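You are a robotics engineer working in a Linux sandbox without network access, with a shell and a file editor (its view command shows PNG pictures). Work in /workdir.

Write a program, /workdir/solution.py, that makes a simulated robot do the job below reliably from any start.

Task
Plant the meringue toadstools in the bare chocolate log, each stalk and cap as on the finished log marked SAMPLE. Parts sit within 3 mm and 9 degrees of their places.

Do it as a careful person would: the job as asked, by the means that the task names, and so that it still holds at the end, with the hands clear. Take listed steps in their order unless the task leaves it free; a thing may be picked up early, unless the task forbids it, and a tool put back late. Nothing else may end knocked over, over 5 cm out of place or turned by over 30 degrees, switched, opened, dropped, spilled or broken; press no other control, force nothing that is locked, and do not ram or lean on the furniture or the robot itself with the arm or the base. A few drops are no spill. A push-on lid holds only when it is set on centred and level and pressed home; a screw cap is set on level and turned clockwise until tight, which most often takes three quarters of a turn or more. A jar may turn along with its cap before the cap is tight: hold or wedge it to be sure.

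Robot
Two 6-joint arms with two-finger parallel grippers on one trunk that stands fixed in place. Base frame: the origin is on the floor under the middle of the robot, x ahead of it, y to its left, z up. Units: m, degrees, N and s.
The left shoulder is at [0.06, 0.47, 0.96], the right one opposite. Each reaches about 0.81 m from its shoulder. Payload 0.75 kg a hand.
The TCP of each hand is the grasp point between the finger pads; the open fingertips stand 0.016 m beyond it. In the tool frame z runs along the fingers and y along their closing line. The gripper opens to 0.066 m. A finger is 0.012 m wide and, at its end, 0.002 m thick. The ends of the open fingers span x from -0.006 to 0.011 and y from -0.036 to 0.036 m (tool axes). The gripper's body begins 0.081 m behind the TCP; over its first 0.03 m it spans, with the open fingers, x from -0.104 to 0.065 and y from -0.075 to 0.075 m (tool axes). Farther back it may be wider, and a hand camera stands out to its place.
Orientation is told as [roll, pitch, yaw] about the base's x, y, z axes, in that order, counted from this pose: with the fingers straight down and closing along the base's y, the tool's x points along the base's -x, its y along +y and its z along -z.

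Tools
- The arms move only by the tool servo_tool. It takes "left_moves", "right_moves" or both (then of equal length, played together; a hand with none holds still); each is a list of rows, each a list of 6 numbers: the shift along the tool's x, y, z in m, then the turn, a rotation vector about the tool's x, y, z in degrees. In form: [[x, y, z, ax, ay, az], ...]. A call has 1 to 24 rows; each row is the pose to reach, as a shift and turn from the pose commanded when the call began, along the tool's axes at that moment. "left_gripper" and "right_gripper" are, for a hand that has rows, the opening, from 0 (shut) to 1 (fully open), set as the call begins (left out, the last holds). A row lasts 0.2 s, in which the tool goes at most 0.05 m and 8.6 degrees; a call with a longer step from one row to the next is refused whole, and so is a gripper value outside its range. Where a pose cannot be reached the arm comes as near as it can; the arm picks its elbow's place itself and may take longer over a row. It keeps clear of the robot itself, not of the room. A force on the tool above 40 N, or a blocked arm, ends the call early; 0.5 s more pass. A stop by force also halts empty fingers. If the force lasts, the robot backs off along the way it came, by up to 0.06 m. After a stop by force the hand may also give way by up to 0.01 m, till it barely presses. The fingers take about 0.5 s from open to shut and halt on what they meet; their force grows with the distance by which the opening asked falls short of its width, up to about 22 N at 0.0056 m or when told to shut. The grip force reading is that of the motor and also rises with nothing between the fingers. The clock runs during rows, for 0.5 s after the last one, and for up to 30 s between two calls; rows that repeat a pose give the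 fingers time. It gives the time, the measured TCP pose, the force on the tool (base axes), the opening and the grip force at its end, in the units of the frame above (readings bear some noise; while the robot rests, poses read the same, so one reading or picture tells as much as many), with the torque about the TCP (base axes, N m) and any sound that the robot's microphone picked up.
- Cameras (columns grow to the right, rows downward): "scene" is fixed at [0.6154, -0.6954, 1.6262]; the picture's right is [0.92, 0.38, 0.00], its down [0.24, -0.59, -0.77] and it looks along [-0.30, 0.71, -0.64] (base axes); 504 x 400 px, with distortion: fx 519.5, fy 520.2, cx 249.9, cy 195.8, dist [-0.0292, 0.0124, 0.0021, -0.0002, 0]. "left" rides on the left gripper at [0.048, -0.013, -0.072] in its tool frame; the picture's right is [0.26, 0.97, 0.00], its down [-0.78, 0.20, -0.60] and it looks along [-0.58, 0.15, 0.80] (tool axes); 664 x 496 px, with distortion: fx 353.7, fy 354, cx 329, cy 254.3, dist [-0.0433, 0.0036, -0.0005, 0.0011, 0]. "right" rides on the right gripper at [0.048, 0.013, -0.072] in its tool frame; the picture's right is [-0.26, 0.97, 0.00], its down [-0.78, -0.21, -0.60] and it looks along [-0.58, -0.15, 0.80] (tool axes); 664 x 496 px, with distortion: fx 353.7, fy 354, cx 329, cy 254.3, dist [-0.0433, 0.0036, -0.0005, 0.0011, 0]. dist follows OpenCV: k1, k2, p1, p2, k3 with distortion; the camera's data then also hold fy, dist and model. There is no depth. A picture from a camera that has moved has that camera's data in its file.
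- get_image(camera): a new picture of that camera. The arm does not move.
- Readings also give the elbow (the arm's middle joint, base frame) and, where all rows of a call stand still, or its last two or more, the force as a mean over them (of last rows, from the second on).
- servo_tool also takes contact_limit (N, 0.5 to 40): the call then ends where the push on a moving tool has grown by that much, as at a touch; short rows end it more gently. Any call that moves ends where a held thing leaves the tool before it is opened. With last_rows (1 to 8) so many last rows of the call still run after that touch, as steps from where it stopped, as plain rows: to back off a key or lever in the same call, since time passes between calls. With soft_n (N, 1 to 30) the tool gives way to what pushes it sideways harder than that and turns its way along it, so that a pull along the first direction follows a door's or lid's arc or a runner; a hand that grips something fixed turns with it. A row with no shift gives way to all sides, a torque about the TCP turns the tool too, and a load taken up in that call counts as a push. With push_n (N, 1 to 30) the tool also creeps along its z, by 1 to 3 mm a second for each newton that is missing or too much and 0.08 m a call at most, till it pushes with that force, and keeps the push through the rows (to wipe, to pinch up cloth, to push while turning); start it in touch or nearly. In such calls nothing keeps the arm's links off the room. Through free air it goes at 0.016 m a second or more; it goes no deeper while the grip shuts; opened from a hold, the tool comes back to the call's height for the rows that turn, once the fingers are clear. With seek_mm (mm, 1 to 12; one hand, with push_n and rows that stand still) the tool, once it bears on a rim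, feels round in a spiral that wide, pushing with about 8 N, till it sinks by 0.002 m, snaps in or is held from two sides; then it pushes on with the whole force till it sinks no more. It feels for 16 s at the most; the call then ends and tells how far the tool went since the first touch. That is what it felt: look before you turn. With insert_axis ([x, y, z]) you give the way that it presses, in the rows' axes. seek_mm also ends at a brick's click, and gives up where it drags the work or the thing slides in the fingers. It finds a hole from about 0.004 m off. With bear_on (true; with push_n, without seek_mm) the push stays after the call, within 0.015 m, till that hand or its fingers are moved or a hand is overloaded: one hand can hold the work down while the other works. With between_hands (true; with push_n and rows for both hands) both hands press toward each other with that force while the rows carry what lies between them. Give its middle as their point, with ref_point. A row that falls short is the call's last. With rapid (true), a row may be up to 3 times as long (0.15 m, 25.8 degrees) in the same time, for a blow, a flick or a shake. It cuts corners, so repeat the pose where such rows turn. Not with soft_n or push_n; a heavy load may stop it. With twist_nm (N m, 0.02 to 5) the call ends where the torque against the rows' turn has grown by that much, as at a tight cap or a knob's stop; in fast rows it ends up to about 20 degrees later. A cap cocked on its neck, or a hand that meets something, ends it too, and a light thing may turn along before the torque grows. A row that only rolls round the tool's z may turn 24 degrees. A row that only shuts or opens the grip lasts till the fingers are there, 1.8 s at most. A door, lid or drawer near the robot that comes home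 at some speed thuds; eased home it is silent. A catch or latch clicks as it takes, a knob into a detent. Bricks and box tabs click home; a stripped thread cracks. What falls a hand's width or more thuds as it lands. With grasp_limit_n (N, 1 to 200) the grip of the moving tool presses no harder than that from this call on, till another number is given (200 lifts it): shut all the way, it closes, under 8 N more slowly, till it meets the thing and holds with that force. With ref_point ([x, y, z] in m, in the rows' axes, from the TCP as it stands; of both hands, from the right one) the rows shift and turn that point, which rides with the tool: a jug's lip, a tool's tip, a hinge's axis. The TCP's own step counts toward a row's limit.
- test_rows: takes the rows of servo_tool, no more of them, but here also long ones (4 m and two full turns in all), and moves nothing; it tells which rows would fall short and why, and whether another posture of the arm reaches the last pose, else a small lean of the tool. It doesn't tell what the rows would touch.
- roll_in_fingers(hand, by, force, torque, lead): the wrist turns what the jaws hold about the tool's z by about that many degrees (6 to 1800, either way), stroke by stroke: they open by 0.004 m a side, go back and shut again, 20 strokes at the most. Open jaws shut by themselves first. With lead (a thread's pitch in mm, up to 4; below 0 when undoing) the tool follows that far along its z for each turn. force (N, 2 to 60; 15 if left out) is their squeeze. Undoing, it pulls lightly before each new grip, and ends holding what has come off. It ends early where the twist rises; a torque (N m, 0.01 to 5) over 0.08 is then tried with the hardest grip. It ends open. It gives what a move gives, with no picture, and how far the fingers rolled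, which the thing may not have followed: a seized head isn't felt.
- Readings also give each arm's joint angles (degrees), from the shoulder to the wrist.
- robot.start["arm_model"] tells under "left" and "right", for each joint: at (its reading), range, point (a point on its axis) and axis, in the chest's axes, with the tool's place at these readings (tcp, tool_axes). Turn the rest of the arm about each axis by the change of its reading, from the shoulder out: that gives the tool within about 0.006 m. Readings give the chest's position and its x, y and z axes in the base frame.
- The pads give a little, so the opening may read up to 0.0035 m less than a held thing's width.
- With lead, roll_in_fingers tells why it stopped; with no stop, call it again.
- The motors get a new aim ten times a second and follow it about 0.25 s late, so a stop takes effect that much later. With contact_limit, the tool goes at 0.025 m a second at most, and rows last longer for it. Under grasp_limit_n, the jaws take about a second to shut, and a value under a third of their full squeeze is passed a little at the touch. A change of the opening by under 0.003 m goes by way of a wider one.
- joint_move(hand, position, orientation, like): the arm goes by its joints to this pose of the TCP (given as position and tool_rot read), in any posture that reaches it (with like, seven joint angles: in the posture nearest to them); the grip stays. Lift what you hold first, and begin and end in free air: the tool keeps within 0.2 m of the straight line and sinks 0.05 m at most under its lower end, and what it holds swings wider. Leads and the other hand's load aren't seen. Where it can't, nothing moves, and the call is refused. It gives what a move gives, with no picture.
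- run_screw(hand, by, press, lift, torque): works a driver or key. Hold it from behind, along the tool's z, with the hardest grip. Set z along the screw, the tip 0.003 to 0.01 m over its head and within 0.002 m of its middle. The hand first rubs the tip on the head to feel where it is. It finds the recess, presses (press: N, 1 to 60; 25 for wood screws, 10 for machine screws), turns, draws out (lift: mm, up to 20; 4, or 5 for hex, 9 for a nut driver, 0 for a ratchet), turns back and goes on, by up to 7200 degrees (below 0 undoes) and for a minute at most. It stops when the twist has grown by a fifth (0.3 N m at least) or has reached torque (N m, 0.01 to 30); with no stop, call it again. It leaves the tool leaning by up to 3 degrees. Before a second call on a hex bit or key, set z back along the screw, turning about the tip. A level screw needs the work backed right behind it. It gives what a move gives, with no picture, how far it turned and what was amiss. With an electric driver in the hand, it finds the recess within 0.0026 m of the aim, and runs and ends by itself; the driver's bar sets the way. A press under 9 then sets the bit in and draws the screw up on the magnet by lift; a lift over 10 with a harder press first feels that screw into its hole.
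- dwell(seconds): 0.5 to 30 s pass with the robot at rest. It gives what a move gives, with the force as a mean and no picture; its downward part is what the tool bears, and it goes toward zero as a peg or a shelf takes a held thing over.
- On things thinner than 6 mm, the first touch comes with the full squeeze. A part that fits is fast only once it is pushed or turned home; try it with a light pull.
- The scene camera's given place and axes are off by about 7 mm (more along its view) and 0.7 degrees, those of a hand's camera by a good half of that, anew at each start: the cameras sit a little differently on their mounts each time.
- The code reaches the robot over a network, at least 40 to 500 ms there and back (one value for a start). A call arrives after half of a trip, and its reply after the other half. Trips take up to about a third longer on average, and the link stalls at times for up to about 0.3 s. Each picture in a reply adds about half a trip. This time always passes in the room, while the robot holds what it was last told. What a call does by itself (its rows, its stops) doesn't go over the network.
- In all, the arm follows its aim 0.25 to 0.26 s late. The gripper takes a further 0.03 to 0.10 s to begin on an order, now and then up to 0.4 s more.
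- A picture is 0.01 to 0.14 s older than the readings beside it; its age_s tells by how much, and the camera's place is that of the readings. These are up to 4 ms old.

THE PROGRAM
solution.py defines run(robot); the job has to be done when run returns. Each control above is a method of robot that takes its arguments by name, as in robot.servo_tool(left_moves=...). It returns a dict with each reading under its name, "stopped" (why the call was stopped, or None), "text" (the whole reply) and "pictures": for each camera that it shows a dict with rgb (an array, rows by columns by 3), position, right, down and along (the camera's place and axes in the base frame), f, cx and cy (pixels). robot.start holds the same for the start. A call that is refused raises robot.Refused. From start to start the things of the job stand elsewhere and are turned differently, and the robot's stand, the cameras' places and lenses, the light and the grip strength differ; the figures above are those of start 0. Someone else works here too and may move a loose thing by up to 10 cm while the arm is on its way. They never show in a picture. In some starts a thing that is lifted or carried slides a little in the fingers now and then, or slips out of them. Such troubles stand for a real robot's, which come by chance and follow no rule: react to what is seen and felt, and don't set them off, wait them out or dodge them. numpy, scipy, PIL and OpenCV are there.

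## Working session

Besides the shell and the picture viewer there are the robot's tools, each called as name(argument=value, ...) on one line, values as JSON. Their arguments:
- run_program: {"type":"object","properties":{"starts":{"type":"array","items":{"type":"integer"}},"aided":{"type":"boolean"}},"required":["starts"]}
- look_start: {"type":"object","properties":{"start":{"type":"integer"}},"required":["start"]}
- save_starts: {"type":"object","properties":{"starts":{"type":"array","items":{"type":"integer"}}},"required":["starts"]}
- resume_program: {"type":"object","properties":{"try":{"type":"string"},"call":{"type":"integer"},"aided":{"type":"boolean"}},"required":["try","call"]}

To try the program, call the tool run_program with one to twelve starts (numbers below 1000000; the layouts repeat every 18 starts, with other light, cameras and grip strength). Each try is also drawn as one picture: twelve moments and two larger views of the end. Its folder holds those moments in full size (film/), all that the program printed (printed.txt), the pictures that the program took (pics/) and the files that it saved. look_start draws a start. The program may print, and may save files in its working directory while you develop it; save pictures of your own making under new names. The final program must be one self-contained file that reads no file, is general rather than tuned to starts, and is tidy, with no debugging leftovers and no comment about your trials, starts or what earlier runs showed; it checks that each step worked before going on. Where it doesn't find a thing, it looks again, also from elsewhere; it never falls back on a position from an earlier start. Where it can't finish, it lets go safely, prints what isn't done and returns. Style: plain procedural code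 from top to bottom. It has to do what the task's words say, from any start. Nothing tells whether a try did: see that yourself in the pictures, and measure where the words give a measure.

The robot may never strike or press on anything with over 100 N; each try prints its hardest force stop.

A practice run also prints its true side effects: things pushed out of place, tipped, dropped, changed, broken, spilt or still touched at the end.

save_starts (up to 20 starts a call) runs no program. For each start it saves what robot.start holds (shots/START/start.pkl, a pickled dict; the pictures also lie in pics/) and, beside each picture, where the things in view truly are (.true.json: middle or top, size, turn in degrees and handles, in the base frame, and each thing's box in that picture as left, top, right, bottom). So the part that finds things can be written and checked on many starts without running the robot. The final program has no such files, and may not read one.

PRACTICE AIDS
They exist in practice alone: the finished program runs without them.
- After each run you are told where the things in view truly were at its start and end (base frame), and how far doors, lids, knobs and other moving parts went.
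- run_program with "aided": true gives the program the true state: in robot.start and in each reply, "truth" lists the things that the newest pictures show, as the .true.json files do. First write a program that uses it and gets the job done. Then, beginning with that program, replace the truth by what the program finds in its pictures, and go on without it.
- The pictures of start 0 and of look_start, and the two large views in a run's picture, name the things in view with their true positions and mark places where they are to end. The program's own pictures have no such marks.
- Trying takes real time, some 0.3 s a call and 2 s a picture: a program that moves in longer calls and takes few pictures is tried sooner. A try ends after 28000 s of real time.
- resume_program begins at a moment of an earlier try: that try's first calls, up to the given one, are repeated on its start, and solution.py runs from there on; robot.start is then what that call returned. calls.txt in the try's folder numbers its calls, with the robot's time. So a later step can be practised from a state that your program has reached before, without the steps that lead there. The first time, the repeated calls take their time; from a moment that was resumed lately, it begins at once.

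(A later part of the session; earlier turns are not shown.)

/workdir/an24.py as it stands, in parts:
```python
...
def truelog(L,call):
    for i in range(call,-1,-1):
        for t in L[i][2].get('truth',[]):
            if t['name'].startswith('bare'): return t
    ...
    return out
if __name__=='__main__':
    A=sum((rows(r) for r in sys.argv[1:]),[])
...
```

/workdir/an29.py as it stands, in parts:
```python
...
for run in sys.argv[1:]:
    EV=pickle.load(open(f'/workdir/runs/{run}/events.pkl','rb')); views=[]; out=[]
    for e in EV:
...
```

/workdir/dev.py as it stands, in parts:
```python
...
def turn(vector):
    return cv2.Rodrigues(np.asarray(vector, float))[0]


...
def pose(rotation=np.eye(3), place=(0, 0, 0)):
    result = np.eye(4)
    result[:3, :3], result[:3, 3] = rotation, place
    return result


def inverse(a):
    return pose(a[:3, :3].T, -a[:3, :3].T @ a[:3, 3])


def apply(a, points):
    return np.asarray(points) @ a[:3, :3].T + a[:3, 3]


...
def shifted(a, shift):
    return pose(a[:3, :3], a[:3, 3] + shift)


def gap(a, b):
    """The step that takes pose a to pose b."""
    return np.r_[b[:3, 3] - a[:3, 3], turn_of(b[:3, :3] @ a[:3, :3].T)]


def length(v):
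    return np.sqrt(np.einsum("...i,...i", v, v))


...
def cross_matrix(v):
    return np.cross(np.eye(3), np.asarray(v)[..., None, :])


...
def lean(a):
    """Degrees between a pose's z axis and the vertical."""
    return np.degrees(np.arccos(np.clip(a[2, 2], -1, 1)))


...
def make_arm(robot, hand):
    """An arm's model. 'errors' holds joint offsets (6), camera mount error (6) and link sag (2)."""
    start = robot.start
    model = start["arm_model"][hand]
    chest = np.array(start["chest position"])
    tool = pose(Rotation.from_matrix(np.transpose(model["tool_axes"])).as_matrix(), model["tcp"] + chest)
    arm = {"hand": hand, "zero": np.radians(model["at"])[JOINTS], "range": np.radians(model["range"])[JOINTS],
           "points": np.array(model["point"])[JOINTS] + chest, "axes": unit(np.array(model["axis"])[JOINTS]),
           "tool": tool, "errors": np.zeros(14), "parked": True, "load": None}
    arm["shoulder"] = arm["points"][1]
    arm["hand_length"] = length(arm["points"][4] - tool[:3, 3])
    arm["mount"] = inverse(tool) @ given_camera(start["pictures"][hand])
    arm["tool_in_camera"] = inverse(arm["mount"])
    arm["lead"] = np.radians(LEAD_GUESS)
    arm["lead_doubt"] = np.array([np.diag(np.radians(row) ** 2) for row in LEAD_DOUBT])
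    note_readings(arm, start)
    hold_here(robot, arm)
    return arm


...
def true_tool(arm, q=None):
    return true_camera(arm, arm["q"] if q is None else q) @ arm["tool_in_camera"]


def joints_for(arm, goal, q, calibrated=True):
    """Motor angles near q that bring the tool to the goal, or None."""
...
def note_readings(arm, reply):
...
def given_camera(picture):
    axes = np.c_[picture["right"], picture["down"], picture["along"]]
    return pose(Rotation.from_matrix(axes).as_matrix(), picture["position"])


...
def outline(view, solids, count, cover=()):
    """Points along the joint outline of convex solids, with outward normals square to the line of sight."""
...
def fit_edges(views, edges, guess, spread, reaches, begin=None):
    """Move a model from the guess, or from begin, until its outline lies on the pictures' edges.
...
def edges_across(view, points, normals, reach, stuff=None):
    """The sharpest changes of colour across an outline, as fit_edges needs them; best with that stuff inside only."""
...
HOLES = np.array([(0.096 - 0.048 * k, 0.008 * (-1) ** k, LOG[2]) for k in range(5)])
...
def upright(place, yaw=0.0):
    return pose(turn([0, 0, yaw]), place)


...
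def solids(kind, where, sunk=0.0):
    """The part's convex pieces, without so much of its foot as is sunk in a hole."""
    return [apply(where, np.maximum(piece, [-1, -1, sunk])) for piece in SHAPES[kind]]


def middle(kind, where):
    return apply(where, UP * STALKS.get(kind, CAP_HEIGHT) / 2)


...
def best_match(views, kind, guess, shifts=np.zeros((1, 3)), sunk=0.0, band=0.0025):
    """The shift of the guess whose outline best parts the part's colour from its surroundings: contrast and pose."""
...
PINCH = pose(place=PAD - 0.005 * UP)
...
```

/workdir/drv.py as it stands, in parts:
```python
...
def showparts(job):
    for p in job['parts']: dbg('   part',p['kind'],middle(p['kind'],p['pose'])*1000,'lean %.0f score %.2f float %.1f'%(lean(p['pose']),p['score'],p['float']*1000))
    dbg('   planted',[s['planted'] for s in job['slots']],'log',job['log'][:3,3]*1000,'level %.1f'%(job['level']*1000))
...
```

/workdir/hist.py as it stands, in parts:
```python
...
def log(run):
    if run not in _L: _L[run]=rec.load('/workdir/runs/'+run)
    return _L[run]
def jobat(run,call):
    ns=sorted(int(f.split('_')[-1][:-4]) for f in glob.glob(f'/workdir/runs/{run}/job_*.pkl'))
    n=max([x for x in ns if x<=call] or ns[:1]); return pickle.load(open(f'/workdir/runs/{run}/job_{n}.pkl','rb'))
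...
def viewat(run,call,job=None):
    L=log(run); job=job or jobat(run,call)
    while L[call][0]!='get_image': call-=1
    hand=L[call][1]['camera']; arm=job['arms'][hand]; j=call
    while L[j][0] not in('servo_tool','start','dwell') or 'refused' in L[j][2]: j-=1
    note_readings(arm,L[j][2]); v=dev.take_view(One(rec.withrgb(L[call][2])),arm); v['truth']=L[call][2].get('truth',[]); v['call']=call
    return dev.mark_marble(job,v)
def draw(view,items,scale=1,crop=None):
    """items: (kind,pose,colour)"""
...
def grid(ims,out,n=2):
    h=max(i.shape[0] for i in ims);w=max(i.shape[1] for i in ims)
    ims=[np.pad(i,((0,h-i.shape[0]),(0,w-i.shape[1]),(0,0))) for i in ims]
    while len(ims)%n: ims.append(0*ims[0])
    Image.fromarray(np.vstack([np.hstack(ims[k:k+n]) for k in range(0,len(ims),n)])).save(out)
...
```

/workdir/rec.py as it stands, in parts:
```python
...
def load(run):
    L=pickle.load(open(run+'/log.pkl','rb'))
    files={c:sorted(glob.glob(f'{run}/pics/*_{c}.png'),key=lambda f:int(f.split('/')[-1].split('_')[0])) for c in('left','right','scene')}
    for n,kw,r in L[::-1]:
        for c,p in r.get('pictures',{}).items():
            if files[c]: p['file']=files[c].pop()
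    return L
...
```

```bash
cd /workdir; cut -c1-170 runs/018_start10/debug.txt | grep -v "   part" | awk '/PRINT|PLAN|stock|planted/{print}' ; grep -n "PRINT short\|PRINT tall\|PRINT red\|PRINT brown\|PRINT yellow" -B6 -A3 runs/018_start10/debug.txt | cut -c1-150 | head -80
```

```text
[46 t=107] PRINT calibration: 90% of 5285 sightings fit, views off the model by 0.3 mm
[46 t=107] PRINT sample: yellow on tall, red on short, brown on tall, yellow on short, red on tall
[46 t=107] stock (43s)
[46 t=107]    planted [0, 0, 0, 0, 0] log [532.5 -75.6 902.1] level 902.0
[46 t=107] PLAN short at [ 482.  -339.4  920.3] lean 0 -> hole 1 by right cost 0.1 ease 0 tilt 20 open 32 (0s)
[67 t=183] PLAN short at [396.2  13.4 927.5] lean 0 -> hole 3 by right cost 0.6 ease 0 tilt 35 open 32 (0s)
[89 t=232] PLAN tall at [ 289.  -340.7  925.5] lean 0 -> hole 0 by right cost 0.1 ease 0 tilt 20 open 32 (1s)
[112 t=282] PLAN tall at [309.1  -3.5 933.7] lean 0 -> hole 2 by right cost 0.5 ease 0 tilt 30 open 32 (0s)
[132 t=327] PLAN tall at [240.8  24.3 908. ] lean 94 -> hole 4 by left cost 2.2 ease 0 tilt 39 open 32 (0s)
[155 t=394] PLAN red at [ 353.3 -264.1  917.8] lean 0 -> hole 1 by right cost 0.7 ease 0 tilt 25 open 57 (1s)
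[183 t=460] PLAN yellow at [386.9 -81.5 918.4] lean 0 -> hole 3 by right cost 1.5 ease 0 tilt 35 open 49 (0s)
[207 t=512] PLAN yellow at [ 384.3 -178.1  918. ] lean 0 -> hole 0 by right cost 0.2 ease 0 tilt 20 open 49 (0s)
[227 t=556] PLAN brown at [371.3 151.7 910.5] lean 0 -> hole 2 by right cost 2.0 ease 0 tilt 45 open 53 (0s)
[232 t=569] PRINT brown cap: things have been moved
[278 t=680] stock (13s)
[278 t=680]    planted [2, 2, 0, 2, 1] log [532.5 -75.8 902. ] level 902.0
[278 t=680] PLAN short at [538.9 -76.3 956.1] lean 0 -> spot [ 288.  -272.   909.9] lean 0 by right cost 13.0 ease 0 tilt 30 open 32 (2s)
[292 t=736] PRINT short stalk: it slid in the fingers
[295 t=745] PRINT short stalk: it slid in the fingers
[310 t=781] PRINT short stalk: it didn't stay where it was put
[354 t=887] stock (69s)
[354 t=887]    planted [2, 2, 0, 2, 1] log [532.3 -75.7 902.6] level 902.2
[354 t=887] PLAN tall at [ 294.9 -268.4  934.2] lean 0 -> hole 2 by right cost 1.3 ease 0 tilt 30 open 32 (0s)
[375 t=963] PLAN red at [292.9 174.2 908.7] lean 0 -> hole 4 by left cost 2.0 ease 0 tilt 40 open 57 (0s)
[399 t=1022] PLAN brown at [365.3 245.9 909.9] lean 0 -> spot [300.  -64.  909.9] lean 0 by left cost 5.2 ease 0 tilt 20 open 53 (0s)
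[427 t=1085] PLAN brown at [299.1 -63.9 919.3] lean 0 -> hole 2 by right cost 0.9 ease 0 tilt 30 open 53 (0s)
[501 t=1258] stock (7s)
[501 t=1258]    planted [2, 2, 2, 2, 2] log [532.2 -75.6 902.6] level 902.3
[501 t=1258] PRINT all five toadstools are planted as on the sample
131-[227 t=556]   fit[confirm] yellow [ 0.  -0.3  0.3] lean 0.4 score 1.71
132-[227 t=556]   confirm True
133-[227 t=556] PLAN brown at [371.3 151.7 910.5] lean 0 -> hole 2 by right cost 2.0 ease 0 tilt 45 open 53 (0s)
134-[230 t=564]   fit[pick] brown [-1.  -2.5  0.3] lean 0.1 score 1.64
135-[232 t=569]   fit[pick] brown [-0.5 -0.7  0.5] lean 0.1 score 0.87
136-[232 t=569]   pick things have been moved open 53.2
137:[232 t=569] PRINT brown cap: things have been moved
138-[278 t=680] stock (13s)
139-[278 t=680]    part short [538.9 -76.3 956.1] lean 0 score 1.58 float 0.0
140-[278 t=680]    part brown [365.5 246.2 910.1] lean 0 score 1.76 float -0.9
--
145-[284 t=715]   fit[pick] short [ 0.1  0.1 -0.2] lean 0.0 score 1.51
146-[285 t=718]   settle True calls 0 [ 0.1  0.7 -0.8  0.4 -0.2 -0.2]
147-[287 t=723]   pick None open 13.2
148-[290 t=730]   in_hand None open 13.2 (0.4s)
149-[290 t=730]   goal [0. 0. 0.] (1.3s)
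150-[292 t=736]   in_hand [ 3.2 -0.3  0.7 -0.1 12.8  0. ] open 13.2 (0.4s)
151:[292 t=736] PRINT short stalk: it slid in the fingers
152-[295 t=745]   in_hand [ 2.3  0.3  1.8  0.3 -5.2 -0.2] open 13.2 (0.4s)
153:[295 t=745] PRINT short stalk: it slid in the fingers
154-[298 t=755]   in_hand [ 0.1 -0.1  0.   0.1  0.1 -0.1] open 13.2 (0.4s)
155-[298 t=755]   goal [0. 0. 0.] (0.8s)
156-[300 t=761]   in_hand [ 0.1 -0.1 -0.1  0.   0.2 -0. ] open 13.2 (0.4s)
157-[300 t=761]   goal [0. 0. 0.] (0.0s)
158-[305 t=771]   settle True calls 4 [-0.4 -0.4 -1.   0.1  0.1 -0.4]
159-[307 t=775]   lower None [ 1.5  1.6  3.   0.4 -0.4  0.3] tilt 38
160-[310 t=781]   fit[confirm] short [ 6.2  3.1 -0.2] lean 0.0 score 0.88
161-[310 t=781]   confirm False
162:[310 t=781] PRINT short stalk: it didn't stay where it was put
163-[354 t=887] stock (69s)
164-[354 t=887]    part tall [ 294.9 -268.4  934.2] lean 0 score 1.46 float -0.4
165-[354 t=887]    part brown [365.3 245.9 909.9] lean 0 score 1.76 float -1.2
```

```bash
cd /workdir; for s in 3 8 4 6; do echo == $s; grep "PRINT short\|PRINT tall\|PRINT red\|PRINT brown\|PRINT yellow" -B2 -A2 runs/018_start$s/debug.txt | cut -c1-150 | head -40; done
```

```text
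== 3
[247 t=542]   pick None open 37.2
[250 t=548]   in_hand [ 1.8  0.5  1.3  2.1  6.8 -1.5] open 36.6 (0.4s)
[250 t=548] PRINT brown cap: it slid in the fingers
[252 t=551]   in_hand [-1.1 -0.1  1.3  1.3 -7.1 -1.6] open 36.6 (0.4s)
[252 t=551] PRINT brown cap: it slid in the fingers
[254 t=555]   in_hand [-0.2  0.3  0.1  1.9  1.5 -1.2] open 36.6 (0.4s)
[254 t=555]   fit[locate_goal] tall [ 0.8 -0.5 -0.3] lean 0.6 score 1.69
== 8
[87 t=227]   pick None open 14.3
[91 t=240]   in_hand [ 2.6 -0.1  1.6 -0.1 -1.   0.1] open 14.2 (0.4s)
[91 t=240] PRINT short stalk: it slid in the fingers
[93 t=243]   in_hand [ 0.   0.   0.   0.  -0.1 -0. ] open 14.2 (0.4s)
[93 t=243]   goal [0. 0. 0.] (0.4s)
== 4
== 6
```

```bash
cd /workdir; cat > an31.py <<'E'
"""in-hand landscape over pivot for given events"""
from hist import *
import sys
def land(run,call):
    EV=pickle.load(open(f'/workdir/runs/{run}/events.pkl','rb'))
    e=min((e for e in EV if e['tag']=='in_hand'),key=lambda e:abs(e['call']-call)); load=e['load']
    job=jobat(run,e['call']); v=viewat(run,e['call'],job); kind=load['kind']; gripped=load['gripped']
    tool=v['camera']@v['arm']['tool_in_camera']
    t=min((t for t in v['truth'] if 'toad' in t['name'] and 'log' not in t['name']),key=lambda t:length(t['centre']-middle(kind,tool@gripped)))
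    print(run,e['call'],kind,'truth',t['name'],np.array(t['centre'])*1000,t.get('tilt'))
    own=dict(v,camera=inverse(v['arm']['tool_in_camera'])); ims=[]
    lever=np.eye(6); lever[:3,3:]=-cross_matrix(gripped[:3,3]-PINCH[:3,3])
    def edges(_,where,reach): return edges_across(own,*outline(own,solids(kind,where),80),reach)
    for a in np.radians(np.arange(-40,41,8)):
        g=PINCH@pose(turn([0,a,0]))@inverse(PINCH)@gripped; best=None
        lever[:3,3:]=-cross_matrix(g[:3,3]-PINCH[:3,3])
        spread=lever@np.diag(np.r_[0.004,0.0006,0.004,0.03,0.01,0.03]**2)@lever.T
        for x,z in ((0,0),(-.005,0),(.005,0),(0,-.005),(0,.005)):
            w,share=fit_edges([own],edges,g,spread,(14,8,4,3,3),shifted(g,[x,0,z]))
            p,n,o,wt,s=edges(None,w,4); rms=np.sqrt((wt*np.minimum(o**2,4)).sum()/wt.sum())
            c=best_match([own],kind,w)[0]
            if best is None or share+c/2>best[0]: best=(share+c/2,share,c,rms,w)
        w=best[-1]
        print('  %4.0f score %.2f share %.2f contrast %.2f rms %.2f'%(np.degrees(a),*best[:4]),gap(PINCH,w@inverse(gripped)@PINCH)*np.r_[[1000]*3,[57.3]*3],'lean %.0f'%lean(tool@w),'err',(middle(kind,tool@w)-t['centre'])*1000)
        ims.append(draw(own,[(kind,w,(0,255,0))],2,(230,110,430,330)))
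    return ims
if __name__=='__main__':
    ims=[]
    for a in sys.argv[1:]:
        r,c=a.split(':'); ims=land(r,int(c))
    grid(ims,'v/a2.png',4)
E
python an31.py 018_start7:133 018_start7:103 018_start7:147 018_start7:141
```

```text
018_start7 133 short truth short toadstool stalk [481. -40. 967.] 0
   -40 score 1.05 share 0.79 contrast 0.53 rms 1.11 [  6.8  -0.1   1.3   1.2 -39.9  -0.2] lean 40 err [ 0.  -3.5 -4.3]
   -32 score 1.01 share 0.75 contrast 0.53 rms 1.06 [  4.1  -0.3   2.2   1.1 -32.   -0.5] lean 32 err [ 1.5 -2.  -3.9]
   -24 score 0.93 share 0.66 contrast 0.54 rms 1.23 [  2.7  -0.3  -0.7   0.5 -24.   -0.3] lean 24 err [ 0.7 -2.9 -0.9]
   -16 score 1.04 share 0.78 contrast 0.51 rms 1.00 [  0.6  -0.2  -0.4   1.1 -16.   -0.7] lean 16 err [ 1.5 -1.9 -0.1]
    -8 score 1.07 share 0.79 contrast 0.57 rms 0.99 [-0.4  0.  -2.7  0.5 -7.9 -0.3] lean 8 err [ 0.4 -2.7  2.3]
     0 score 1.29 share 1.00 contrast 0.59 rms 1.03 [-2.  -0.1 -1.1 -0.2  0.   0.1] lean 0 err [ 1.5 -1.6  2. ]
     8 score 1.27 share 0.98 contrast 0.59 rms 1.04 [-3.6 -0.5  1.  -1.4  7.8  0.8] lean 8 err [ 2.8 -0.4  1.3]
    16 score 1.00 share 0.71 contrast 0.56 rms 1.42 [-3.8 -0.5  0.9 -1.4 16.   1.2] lean 16 err [ 2.5 -0.8  1.8]
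    24 score 0.96 share 0.70 contrast 0.53 rms 1.30 [-3.8 -0.6  1.2 -1.6 24.   1.6] lean 24 err [ 2.2 -1.2  1.8]
    32 score 0.98 share 0.75 contrast 0.47 rms 1.09 [-1.8 -0.4 -0.8 -1.2 32.   1.6] lean 32 err [-0.1 -3.6  2.7]
    40 score 1.02 share 0.79 contrast 0.45 rms 0.98 [-0.6 -0.2 -2.5 -1.5 39.9  2.2] lean 40 err [-1.9 -5.4  3.9]
018_start7 103 short truth short toadstool stalk [305. -50. 984.] 7
   -40 score 0.77 share 0.64 contrast 0.27 rms 1.34 [  3.1   0.    4.7   0.2 -40.1   0. ] lean 37 err [-0.4 -2.2 -2.4]
   -32 score 0.98 share 0.75 contrast 0.47 rms 1.06 [  5.   -0.2   0.9  -0.1 -31.9  -0. ] lean 29 err [-2.  -5.4  0.3]
   -24 score 0.97 share 0.76 contrast 0.41 rms 1.04 [  2.4   0.    1.2   0.3 -23.9  -0.1] lean 21 err [-1.2 -3.4  0.8]
   -16 score 1.07 share 0.84 contrast 0.47 rms 1.10 [ -0.3  -0.2   3.3   0.1 -16.   -0.1] lean 13 err [ 0.4 -1.1 -0.2]
    -8 score 1.25 share 1.00 contrast 0.50 rms 1.02 [-2.  -0.4  3.5 -1.  -8.1  0.5] lean 5 err [ 1.3 -0.1  0.2]
     0 score 0.84 share 0.62 contrast 0.45 rms 1.37 [-3.  -0.   2.  -0.1  0.   0.1] lean 3 err [0.9 0.  2.1]
     8 score 0.86 share 0.63 contrast 0.45 rms 1.35 [-4.  -0.1  1.2 -0.2  8.   0.2] lean 11 err [1.1 0.2 3.2]
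    16 score 0.79 share 0.62 contrast 0.32 rms 1.22 [-3.3  0.2 -3.5  0.  16.  -0. ] lean 19 err [-0.6 -2.1  7.5]
    24 score 0.73 share 0.58 contrast 0.29 rms 1.25 [-3.7  0.2 -3.4  0.  24.   0.2] lean 27 err [-0.5 -2.   7.8]
    32 score 0.64 share 0.50 contrast 0.29 rms 1.31 [-3.3  0.1 -3.6 -0.7 32.   0.7] lean 35 err [-0.9 -2.7  8.1]
    40 score 0.69 share 0.55 contrast 0.28 rms 1.28 [-3.3  0.3 -1.8 -0.7 40.   0.8] lean 43 err [-0.9 -2.2  6.8]
018_start7 147 short truth short toadstool stalk [337.  98. 940.] 20
   -40 score 0.71 share 0.65 contrast 0.11 rms 1.30 [ -3.5  -0.1  -2.4  -0.2 -40.    0.1] lean 41 err [ 2.6 -2.7  5.4]
   -32 score 0.77 share 0.70 contrast 0.16 rms 1.30 [ -3.4   0.6   0.4   0.4 -32.   -0.3] lean 33 err [ 2.7 -0.7  3. ]
   -24 score 0.79 share 0.68 contrast 0.22 rms 1.42 [  2.1   0.    1.3   1.4 -24.   -0.5] lean 25 err [ 1.1 -4.1 -1.3]
   -16 score 0.79 share 0.64 contrast 0.30 rms 1.36 [  1.3   0.1   0.4   1.5 -16.   -0.8] lean 17 err [ 1.2 -4.  -0.3]
    -8 score 0.88 share 0.73 contrast 0.30 rms 1.15 [-1.2  0.1  0.1  1.4 -8.  -0.9] lean 9 err [ 2.2 -2.4  1.3]
     0 score 0.99 share 0.82 contrast 0.35 rms 1.11 [-0.5  0.3  0.1  0.8  0.1 -0.8] lean 1 err [ 1.7 -2.8  0.6]
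     8 score 1.03 share 0.87 contrast 0.32 rms 1.11 [-1.4  0.2  0.7  0.1  8.  -0.2] lean 7 err [ 2.3 -1.8  0.5]
    16 score 1.14 share 0.97 contrast 0.33 rms 0.98 [-1.8  0.2  1.1 -0.4 15.9 -0.1] lean 15 err [ 2.5 -1.3  0.2]
    24 score 1.02 share 0.84 contrast 0.35 rms 1.06 [-1.3  0.2 -0.  -0.3 23.9  0.2] lean 23 err [ 2.1 -2.3  0.6]
    32 score 0.94 share 0.78 contrast 0.32 rms 0.91 [-0.2  0.3 -2.1 -0.3 32.   0.3] lean 31 err [ 0.9 -4.3  1.3]
    40 score 1.02 share 0.87 contrast 0.31 rms 0.80 [-0.8  0.3 -2.7 -0.7 40.   1.1] lean 39 err [ 1.  -4.4  2. ]
018_start7 141 short truth short toadstool stalk [472. -52. 995.] 23
   -40 score 0.82 share 0.58 contrast 0.48 rms 1.26 [  3.2  -0.2   0.1  -0.4 -39.9   0.2] lean 40 err [-0.9 -4.2 -3.7]
   -32 score 0.81 share 0.57 contrast 0.47 rms 1.33 [  4.6  -0.5  -0.5   1.5 -31.9  -0.5] lean 32 err [-1.9 -6.1 -4.3]
   -24 score 0.86 share 0.69 contrast 0.34 rms 1.24 [  5.   -0.4   0.8   0.5 -23.9  -0.2] lean 24 err [-2.2 -6.2 -5.9]
   -16 score 0.91 share 0.66 contrast 0.51 rms 1.42 [ -1.3  -0.4  -3.2   1.1 -16.   -0.6] lean 16 err [-0.7 -4.6  0.8]
    -8 score 0.86 share 0.65 contrast 0.43 rms 1.34 [-5.2  0.4 -0.2 -0.1 -8.   0.2] lean 8 err [ 1.2 -0.8  0.5]
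     0 score 0.92 share 0.67 contrast 0.50 rms 1.25 [-5.4  0.3 -2.3  2.4  0.  -1.6] lean 3 err [ 0.5 -2.3  2.4]
     8 score 0.99 share 0.75 contrast 0.47 rms 1.13 [-6.2  0.3 -1.6  1.8  8.1 -1.5] lean 9 err [ 0.6 -2.   2.5]
    16 score 0.96 share 0.72 contrast 0.47 rms 1.12 [-7.2  0.2 -0.4  0.9 16.1 -0.8] lean 16 err [ 1.2 -1.4  2.3]
    24 score 1.08 share 0.84 contrast 0.48 rms 1.16 [-7.2  0.4 -0.   0.4 23.9 -0.5] lean 24 err [ 0.6 -1.5  2.3]
    32 score 0.99 share 0.75 contrast 0.47 rms 1.19 [-6.   0.3 -1.5  0.9 32.  -1.2] lean 32 err [-0.7 -3.5  3.3]
    40 score 0.86 share 0.64 contrast 0.44 rms 1.16 [-5.6  0.3 -2.3  0.6 40.  -0.6] lean 40 err [-1.6 -4.4  4.2]
```

View /workdir/v/a2.png

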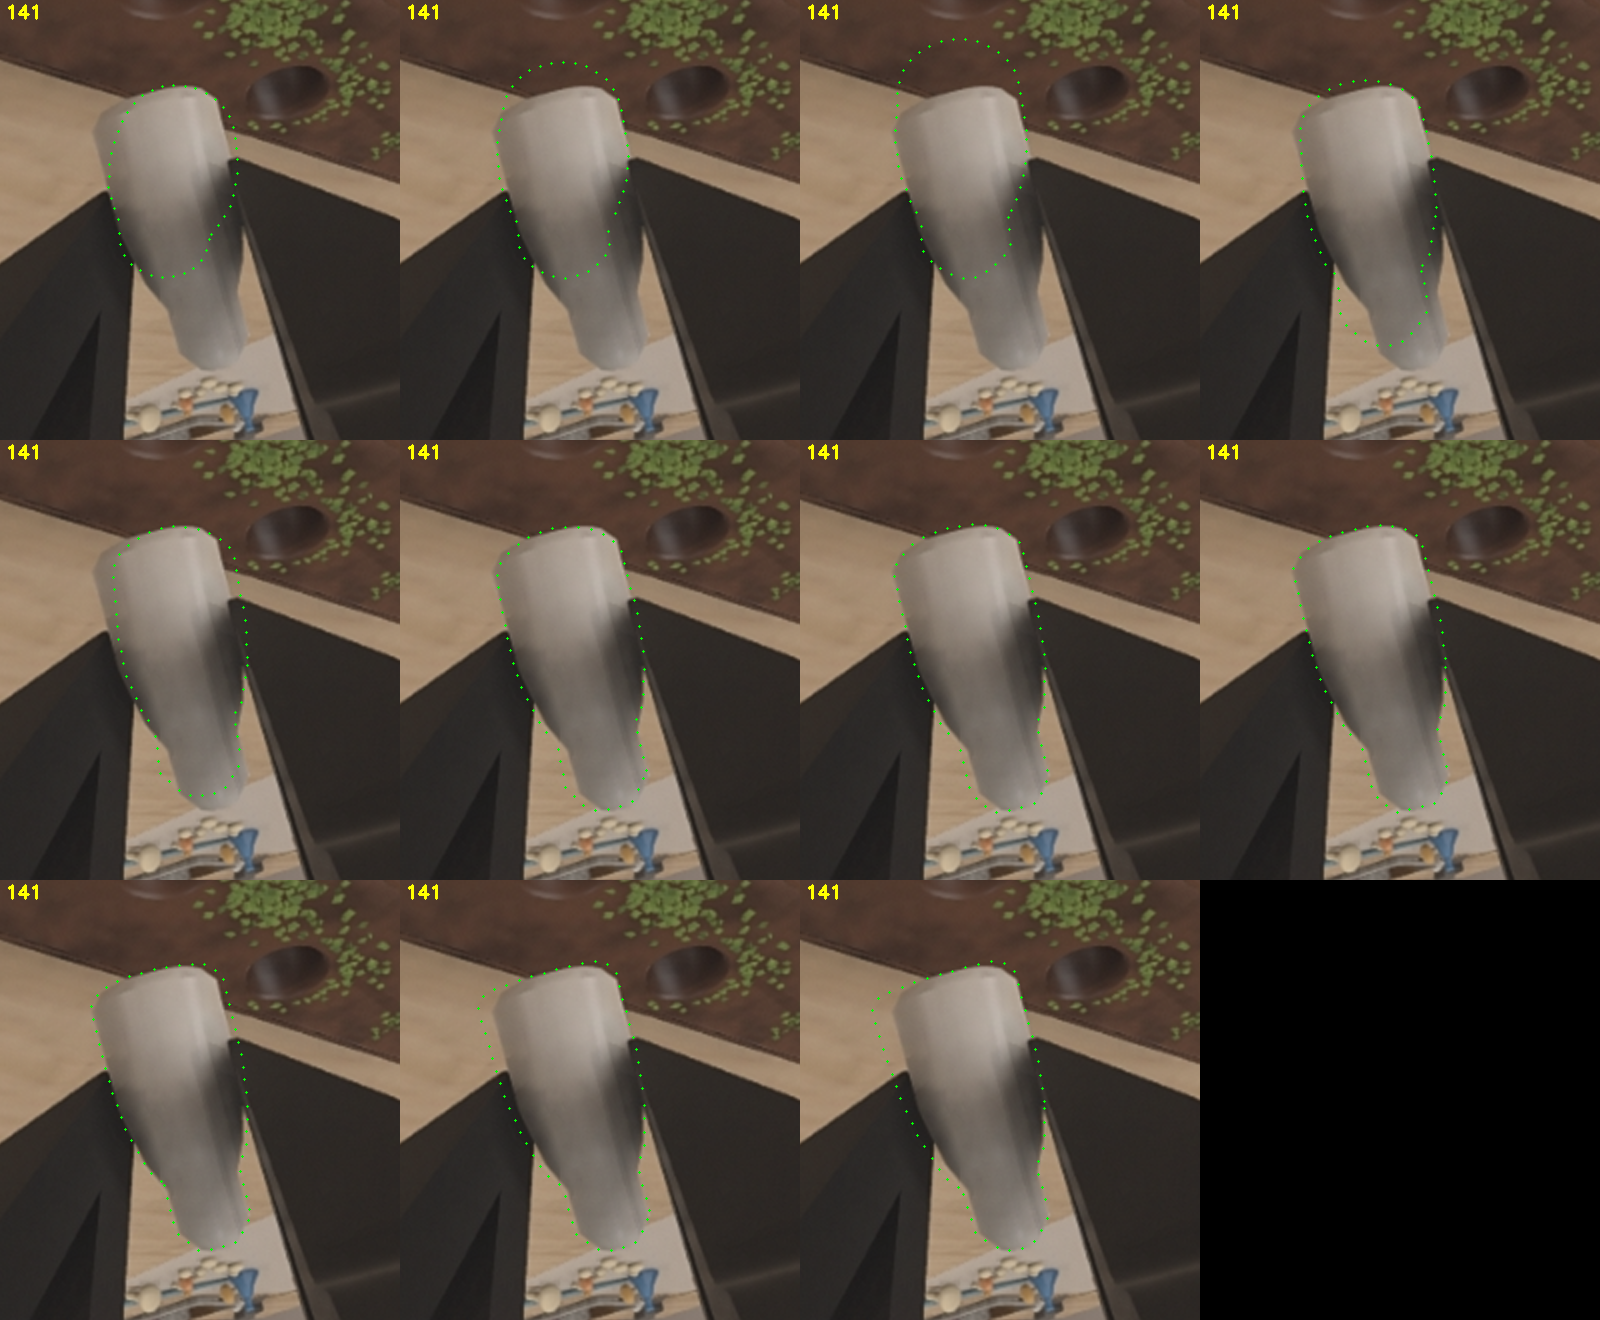

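```bash
cd /workdir; cat > an32.py <<'E'
from hist import *
import sys
from an24 import truelog
run='018_start7'; L=log(run); EV=pickle.load(open(f'/workdir/runs/{run}/events.pkl','rb'))
for c0,c1 in ((85,90),(95,100),(133,139),(216,220)):
    a=[e for e in EV if e['tag']=='in_hand' and e['call']==c0][0]; b=[e for e in EV if e['tag']=='goal' and e['call']==c0][0]
    job=jobat(run,c0); hand=L[c0][1]['camera']; arm=job['arms'][hand]; tl=truelog(L,c0)
    P=upright(np.array(tl['centre'])*[1,1,0]+[0,0,.9],np.radians(tl['yaw']))
    hole=min((apply(P@upright([0,0,0],y),HOLES[1]) for y in (0,np.pi)),key=lambda h:length(h-b['res'][:3,3]))
    print('true log',tl['centre'],tl['yaw'],'hole',hole*1000,'target',b['res'][:3,3]*1000)
    for c in range(c0-1,c1+1):
        if L[c][0]=='servo_tool':
            note_readings(arm,L[c][2]); w=true_tool(arm)@a['res']
            print(c,'foot',w[:3,3]*1000,'middle',middle('short',w)*1000,'lean %.1f'%lean(w))
        else: print(c,[(np.array(t['centre'])*1000,t.get('tilt')) for t in L[c][2]['truth'] if t['name'].startswith('short') and abs(t['centre'][1]+.04)<.02])
E
python an32.py
```

```text
true log [0.49, 0.01, 0.918] -90.0 hole [482. -38. 935.] target [483.4 -39.5 925.9]
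84 foot [483.2 -39.2 952.7] middle [483.2 -39.2 970.7] lean 0.1
85 [(array([483., -38., 968.]), 2)]
86 foot [484.6 -38.5 943.4] middle [484.5 -38.6 961.4] lean 0.5
87 foot [482.6 -40.3 938.8] middle [482.6 -40.2 956.8] lean 0.2
88 foot [483.6 -39.4 941. ] middle [483.5 -39.5 959. ] lean 0.2
89 foot [483.7 -39.6 925.7] middle [484.  -39.4 943.7] lean 1.2
90 [(array([483., -39., 940.]), 1)]
true log [0.49, 0.01, 0.918] -90.0 hole [482. -38. 935.] target [483.4 -39.3 926.1]
94 foot [483.3 -41.2 947.7] middle [483.3 -41.  965.7] lean 0.5
95 [(array([482., -40., 962.]), 1)]
96 foot [483.8 -38.3 944.4] middle [483.7 -38.4 962.4] lean 0.4
97 foot [482.6 -39.5 940.2] middle [482.7 -39.4 958.2] lean 0.3
98 foot [484.  -39.5 943.3] middle [483.9 -39.5 961.3] lean 0.4
99 foot [482.9 -40.1 925.7] middle [483.2 -39.7 943.7] lean 1.6
100 [(array([482., -39., 940.]), 1)]
true log [0.49, 0.01, 0.918] -90.0 hole [482. -38. 935.] target [483.1 -40.  925.8]
132 foot [483.7 -39.4 951.8] middle [483.6 -39.4 969.8] lean 0.3
133 [(array([481., -40., 967.]), 0)]
134 foot [482.6 -39.3 942.8] middle [482.7 -39.4 960.8] lean 0.3
135 foot [482.6 -39.  941.1] middle [482.7 -39.1 959.1] lean 0.4
136 foot [482.7 -39.8 940.1] middle [482.8 -39.9 958.1] lean 0.3
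137 foot [483.6 -39.1 936.3] middle [483.6 -39.1 954.3] lean 0.2
138 foot [484.2 -37.9 931.8] middle [484.3 -37.9 949.8] lean 0.5
139 foot [484.6 -37.6 954.7] middle [484.7 -37.5 972.7] lean 0.3
true log [0.49, 0.01, 0.918] -90.0 hole [482. -38. 935.] target [483.3 -40.8 925.9]
215 foot [483.9 -41.9 957.7] middle [483.9 -41.6 975.7] lean 0.9
216 [(array([482., -39., 975.]), 2)]
217 foot [483.4 -39.6 939.4] middle [483.4 -39.7 957.4] lean 0.2
218 foot [483.5 -41.4 941.6] middle [483.5 -41.3 959.6] lean 0.4
219 foot [482.4 -40.6 925. ] middle [482.7 -40.9 943. ] lean 1.4
220 [(array([481., -38., 942.]), 0)]
```

```bash
cd /workdir; cat > an33.py <<'E'
"""drift between the end of a move and the next picture"""
from hist import *
import sys
D=[]
for run in sys.argv[1:]:
    L=log(run); job=jobat(run,60)
    for c in range(47,len(L)):
        if L[c][0]=='get_image' and L[c-1][0]=='servo_tool':
            hand=L[c][1]['camera']; arm=job['arms'][hand]; note_readings(arm,L[c-1][2]); p=L[c][2]['pictures'][hand]
            q=joints_for(arm,given_camera(p)@inverse(arm['mount']),arm['q'],calibrated=False)
            d=gap(true_tool(arm),true_tool(arm,q))[:3]*1000
            D.append(length(d))
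            if length(d)>1.2: print(run,c,hand,d,'dq',np.round(np.degrees(q-arm['q']),2).tolist(),'z %.0f'%(true_tool(arm)[2,3]*1000),'rows',len(L[c-1][1][hand+'_moves']),'t',L[c-1][2]['t'],L[c][2].get('t'),p.get('age_s'))
print(np.percentile(D,[50,75,90,95,99,100]),len(D))
E
python an33.py 018_start7 018_start10 018_start3 018_start4 018_start6 018_start8 | cut -c1-200 | tail -70
```

```text
018_start3 157 right [-2.3 -0.7  0.2] dq [0.14, -0.49, 0.8, -0.21, -0.3, 0.23] z 1014 rows 3 t 358.5 None 0.126
018_start3 159 right [-2.3 -0.7  0.1] dq [0.09, -0.57, 0.98, 0.0, -0.37, 0.1] z 987 rows 13 t 362.6 None 0.096
018_start3 167 right [-2.4 -0.5 -0.2] dq [0.13, -0.53, 1.0, -0.13, -0.47, 0.24] z 960 rows 6 t 376.2 None 0.096
018_start3 170 right [-2.4 -0.2 -0.3] dq [0.13, -0.46, 0.86, -0.02, -0.36, 0.16] z 1000 rows 15 t 382.2 None 0.121
018_start3 312 right [ 1.  -0.7  0. ] dq [-0.23, 0.2, -0.15, 0.0, 0.0, -0.24] z 1160 rows 13 t 678.5 None 0.112
018_start3 316 right [-2.  -0.2 -0.3] dq [0.08, -0.38, 0.5, -0.03, -0.07, 0.05] z 1141 rows 20 t 686.2 None 0.113
018_start3 323 right [ 1.2 -1.6 -0.3] dq [-0.3, -0.06, 0.15, -0.01, -0.08, -0.28] z 1119 rows 24 t 701.2 None 0.099
018_start3 327 right [-2.  -0.1 -0. ] dq [0.2, -0.19, 0.23, 0.07, -0.02, 0.21] z 1080 rows 16 t 708.6 None 0.113
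018_start3 329 right [-2.6 -0.6  0.1] dq [0.19, -0.48, 0.67, -0.02, -0.12, 0.11] z 1119 rows 16 t 712.5 None 0.114
018_start3 331 right [-1.7  0.2  0.1] dq [0.17, -0.23, 0.29, -0.07, -0.03, 0.19] z 1079 rows 15 t 716.3 None 0.104
018_start4 85 left [ 0.8  0.  -1. ] dq [-0.01, 0.24, -0.39, -0.79, 0.34, 0.54] z 1002 rows 7 t 255.8 None 0.099
018_start4 137 left [ 1.2 -0.6  0.1] dq [-0.03, 0.26, -0.53, -0.29, 0.21, 0.3] z 942 rows 21 t 431.3 None 0.09
018_start4 160 right [-0.3 -0.6 -1.2] dq [-0.04, -0.04, 0.29, 0.01, -0.16, -0.07] z 982 rows 11 t 492.9 None 0.082
018_start4 173 right [ 0.2 -0.9 -0.9] dq [-0.21, 0.03, 0.17, 0.2, -0.13, -0.35] z 987 rows 5 t 524.5 None 0.091
018_start4 175 right [ 0.1 -0.9 -1.2] dq [-0.22, 0.12, 0.11, 0.22, -0.01, -0.46] z 957 rows 13 t 529.4 None 0.095
018_start4 184 right [-0.8 -0.4 -0.9] dq [-0.05, -0.12, 0.32, 0.25, -0.09, -0.1] z 990 rows 12 t 552.7 None 0.095
018_start4 225 right [ 0.6 -1.  -1.3] dq [-0.11, -0.09, 0.44, 0.4, -0.33, -0.48] z 984 rows 5 t 662.7 None 0.092
018_start4 227 right [ 1.  -0.6 -1.2] dq [-0.12, -0.04, 0.32, 0.27, -0.29, -0.31] z 954 rows 16 t 668.3 None 0.092
018_start4 238 right [ 0.5 -0.9 -1.4] dq [-0.13, 0.16, -0.0, 0.11, 0.09, -0.19] z 1015 rows 13 t 698.3 None 0.095
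018_start4 240 right [ 0.6 -1.  -1.5] dq [-0.14, 0.17, -0.02, 0.14, 0.09, -0.25] z 986 rows 15 t 703.7 None 0.085
018_start4 243 right [ 0.4 -0.7 -1.2] dq [-0.1, 0.15, -0.05, 0.07, 0.09, -0.17] z 962 rows 12 t 710.8 None 0.108
018_start4 246 right [ 0.5 -0.8 -1.1] dq [-0.1, 0.11, 0.02, 0.1, -0.02, -0.21] z 1000 rows 16 t 718.5 None 0.085
018_start4 251 right [ 0.7 -0.7 -0.7] dq [-0.13, 0.02, 0.12, 0.13, -0.12, -0.24] z 947 rows 14 t 733.2 None 0.101
018_start4 270 right [ 0.3 -1.2 -0.3] dq [-0.23, -0.04, 0.13, 0.16, -0.02, -0.33] z 986 rows 5 t 781.5 None 0.106
018_start4 297 right [ 0.5 -0.8 -1.1] dq [-0.12, -0.06, 0.31, 0.29, -0.26, -0.34] z 987 rows 5 t 846.5 None 0.079
018_start4 299 right [ 0.3 -1.  -1.2] dq [-0.1, -0.11, 0.42, 0.22, -0.28, -0.24] z 946 rows 16 t 852.1 None 0.103
018_start4 306 right [ 0.3 -1.  -1.1] dq [-0.12, -0.04, 0.27, 0.2, -0.12, -0.3] z 1020 rows 18 t 870.4 None 0.108
018_start4 308 right [ 0.3 -0.8 -0.9] dq [-0.1, -0.03, 0.23, 0.23, -0.13, -0.32] z 1005 rows 10 t 874.5 None 0.102
018_start4 313 right [ 0.3 -1.  -1.1] dq [-0.11, -0.02, 0.21, 0.17, -0.07, -0.3] z 985 rows 10 t 885.3 None 0.105
018_start4 316 right [ 0.4 -1.1 -0.9] dq [-0.14, -0.08, 0.32, 0.29, -0.2, -0.42] z 1027 rows 15 t 892.2 None 0.092
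018_start4 319 right [ 2.  -1.  -0.4] dq [-0.39, 0.13, -0.07, 0.1, 0.08, -0.44] z 993 rows 5 t 901.0 None 0.08
018_start4 321 right [ 1.9 -1.1 -0.8] dq [-0.4, 0.15, -0.01, 0.25, 0.08, -0.56] z 944 rows 16 t 906.5 None 0.093
018_start4 329 right [-0.5 -0.1 -1.4] dq [0.03, -0.06, 0.33, -0.02, -0.19, 0.06] z 1023 rows 5 t 928.3 None 0.103
018_start4 360 right [-0.8 -0.9 -2.2] dq [-0.07, -0.05, 0.38, 0.19, -0.01, -0.07] z 1006 rows 10 t 1003.0 None 0.095
018_start4 406 right [0.6 1.2 0.1] dq [0.09, 0.29, -0.39, -0.03, 0.11, 0.13] z 1119 rows 24 t 1124.3 None 0.093
018_start4 412 right [ 0.6 -1.   0.2] dq [-0.14, -0.01, -0.04, -0.02, 0.1, -0.15] z 1120 rows 16 t 1138.3 None 0.087
018_start6 63 left [ 1.5 -0.7  0. ] dq [-0.08, 0.22, -0.32, 0.13, -0.06, -0.07] z 960 rows 12 t 179.6 None 0.035
018_start6 92 left [1.2 0.3 0.1] dq [-0.14, 0.11, -0.12, -0.15, 0.03, -0.03] z 961 rows 11 t 246.0 None 0.046
018_start6 132 right [-0.4 -0.6 -1.1] dq [-0.01, -0.06, 0.3, -0.18, -0.22, 0.3] z 991 rows 5 t 336.7 None 0.043
018_start6 134 right [ 0.  -0.8 -1.3] dq [-0.03, 0.0, 0.35, -0.55, -0.36, 0.35] z 958 rows 13 t 341.1 None 0.031
018_start6 140 right [ 0.7 -1.6 -0.9] dq [-0.2, -0.26, 0.65, 0.22, -0.49, -0.23] z 1015 rows 24 t 357.1 None 0.037
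018_start6 142 right [ 0.5 -1.6 -0.9] dq [-0.17, -0.28, 0.71, 0.18, -0.51, -0.13] z 997 rows 12 t 360.9 None 0.021
018_start6 149 right [ 0.7 -1.4 -1.2] dq [-0.18, -0.18, 0.56, 0.2, -0.43, -0.21] z 964 rows 6 t 374.2 None 0.026
018_start6 152 right [ 0.8 -1.5 -1.3] dq [-0.24, -0.23, 0.69, 0.35, -0.56, -0.36] z 998 rows 14 t 380.5 None 0.025
018_start6 184 right [-0.3 -0.4 -1.4] dq [0.01, -0.03, 0.37, -0.3, -0.28, 0.49] z 990 rows 5 t 457.1 None 0.023
018_start6 186 right [-0.7 -0.6 -1.8] dq [-0.01, -0.1, 0.53, -0.29, -0.39, 0.47] z 946 rows 19 t 462.7 None 0.032
018_start6 193 right [-0.1 -1.4 -1.6] dq [-0.09, -0.34, 0.94, -0.14, -0.65, 0.37] z 1009 rows 19 t 479.4 None 0.04
018_start6 195 right [-0.2 -1.3 -1.3] dq [-0.06, -0.34, 0.88, -0.23, -0.57, 0.47] z 992 rows 11 t 483.2 None 0.028
018_start6 203 right [-0.2 -1.2 -1.7] dq [-0.03, -0.29, 0.91, -0.38, -0.62, 0.6] z 971 rows 10 t 497.7 None 0.037
018_start6 206 right [-0.2 -1.  -1.3] dq [-0.05, -0.27, 0.74, -0.12, -0.5, 0.34] z 1009 rows 15 t 503.8 None 0.031
018_start6 238 left [ 1.4 -0.8  0.5] dq [0.01, 0.29, -0.56, 0.0, 0.1, 0.11] z 940 rows 16 t 578.0 None 0.048
018_start6 269 left [ 1.2 -1.1  0.6] dq [-0.13, 0.21, -0.36, 0.46, -0.1, -0.29] z 1026 rows 17 t 644.8 None 0.037
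018_start6 315 right [ 1.6 -1.1  0.3] dq [-0.36, 0.22, -0.32, 0.19, 0.01, -0.31] z 1141 rows 20 t 745.3 None 0.044
018_start6 322 right [0.2 1.4 0.2] dq [0.1, 0.31, -0.43, 0.06, 0.2, 0.13] z 1120 rows 24 t 761.7 None 0.043
018_start6 326 right [-0.3 -1.8 -0.5] dq [-0.11, -0.3, 0.45, 0.08, -0.11, -0.09] z 1081 rows 14 t 769.2 None 0.023
018_start6 328 right [ 1.4 -1.6  0.1] dq [-0.35, -0.13, 0.19, 0.21, -0.18, -0.25] z 1120 rows 16 t 773.6 None 0.025
018_start6 330 right [-0.3 -1.  -1. ] dq [-0.1, -0.22, 0.49, 0.11, -0.33, 0.0] z 1079 rows 15 t 777.8 None 0.051
018_start8 76 right [ 0.2 -2.3 -0.7] dq [-0.47, -0.07, 0.22, 0.12, 0.26, -0.53] z 984 rows 5 t 205.3 None 0.04
018_start8 78 right [ 0.4 -2.1 -0.5] dq [-0.35, -0.1, 0.28, 0.28, 0.13, -0.59] z 931 rows 22 t 211.3 None 0.027
018_start8 90 right [-1.3 -1.6  0.4] dq [0.0, -0.45, 0.63, 0.19, -0.24, -0.19] z 997 rows 3 t 239.8 None 0.045
018_start8 92 right [-1.5 -1.5  0.1] dq [0.03, -0.46, 0.7, 0.26, -0.32, -0.29] z 999 rows 9 t 243.0 None 0.052
018_start8 94 right [-1.5 -2.   0.1] dq [-0.03, -0.43, 0.68, 0.27, -0.09, -0.34] z 956 rows 18 t 248.6 None 0.053
018_start8 102 right [-1.6 -1.6  0.3] dq [0.02, -0.44, 0.64, 0.21, -0.18, -0.25] z 983 rows 15 t 263.9 None 0.028
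018_start8 199 right [-1.6 -0.7  0. ] dq [0.17, -0.24, 0.37, -0.23, -0.02, 0.25] z 985 rows 20 t 494.7 None 0.035
018_start8 201 right [-1.4  0.4  0.3] dq [0.14, -0.23, 0.38, -0.05, -0.37, 0.24] z 940 rows 13 t 498.9 None 0.032
018_start8 213 right [-1.4 -0.5  0.3] dq [0.12, -0.26, 0.37, -0.07, -0.12, 0.21] z 986 rows 17 t 522.0 None 0.036
018_start8 343 left [-1.   0.7  0.3] dq [0.04, -0.21, 0.23, -0.05, 0.01, 0.08] z 940 rows 15 t 810.9 None 0.047
018_start8 390 right [-1.3  0.3  0.1] dq [0.09, -0.25, 0.26, 0.03, -0.03, 0.08] z 1141 rows 20 t 917.2 None 0.043
018_start8 403 right [-1.2 -0.6  0.3] dq [0.06, -0.32, 0.42, -0.03, -0.14, 0.07] z 1119 rows 16 t 944.8 None 0.024
[0.8 1.4 2.  2.3 2.8 3.3] 610
```

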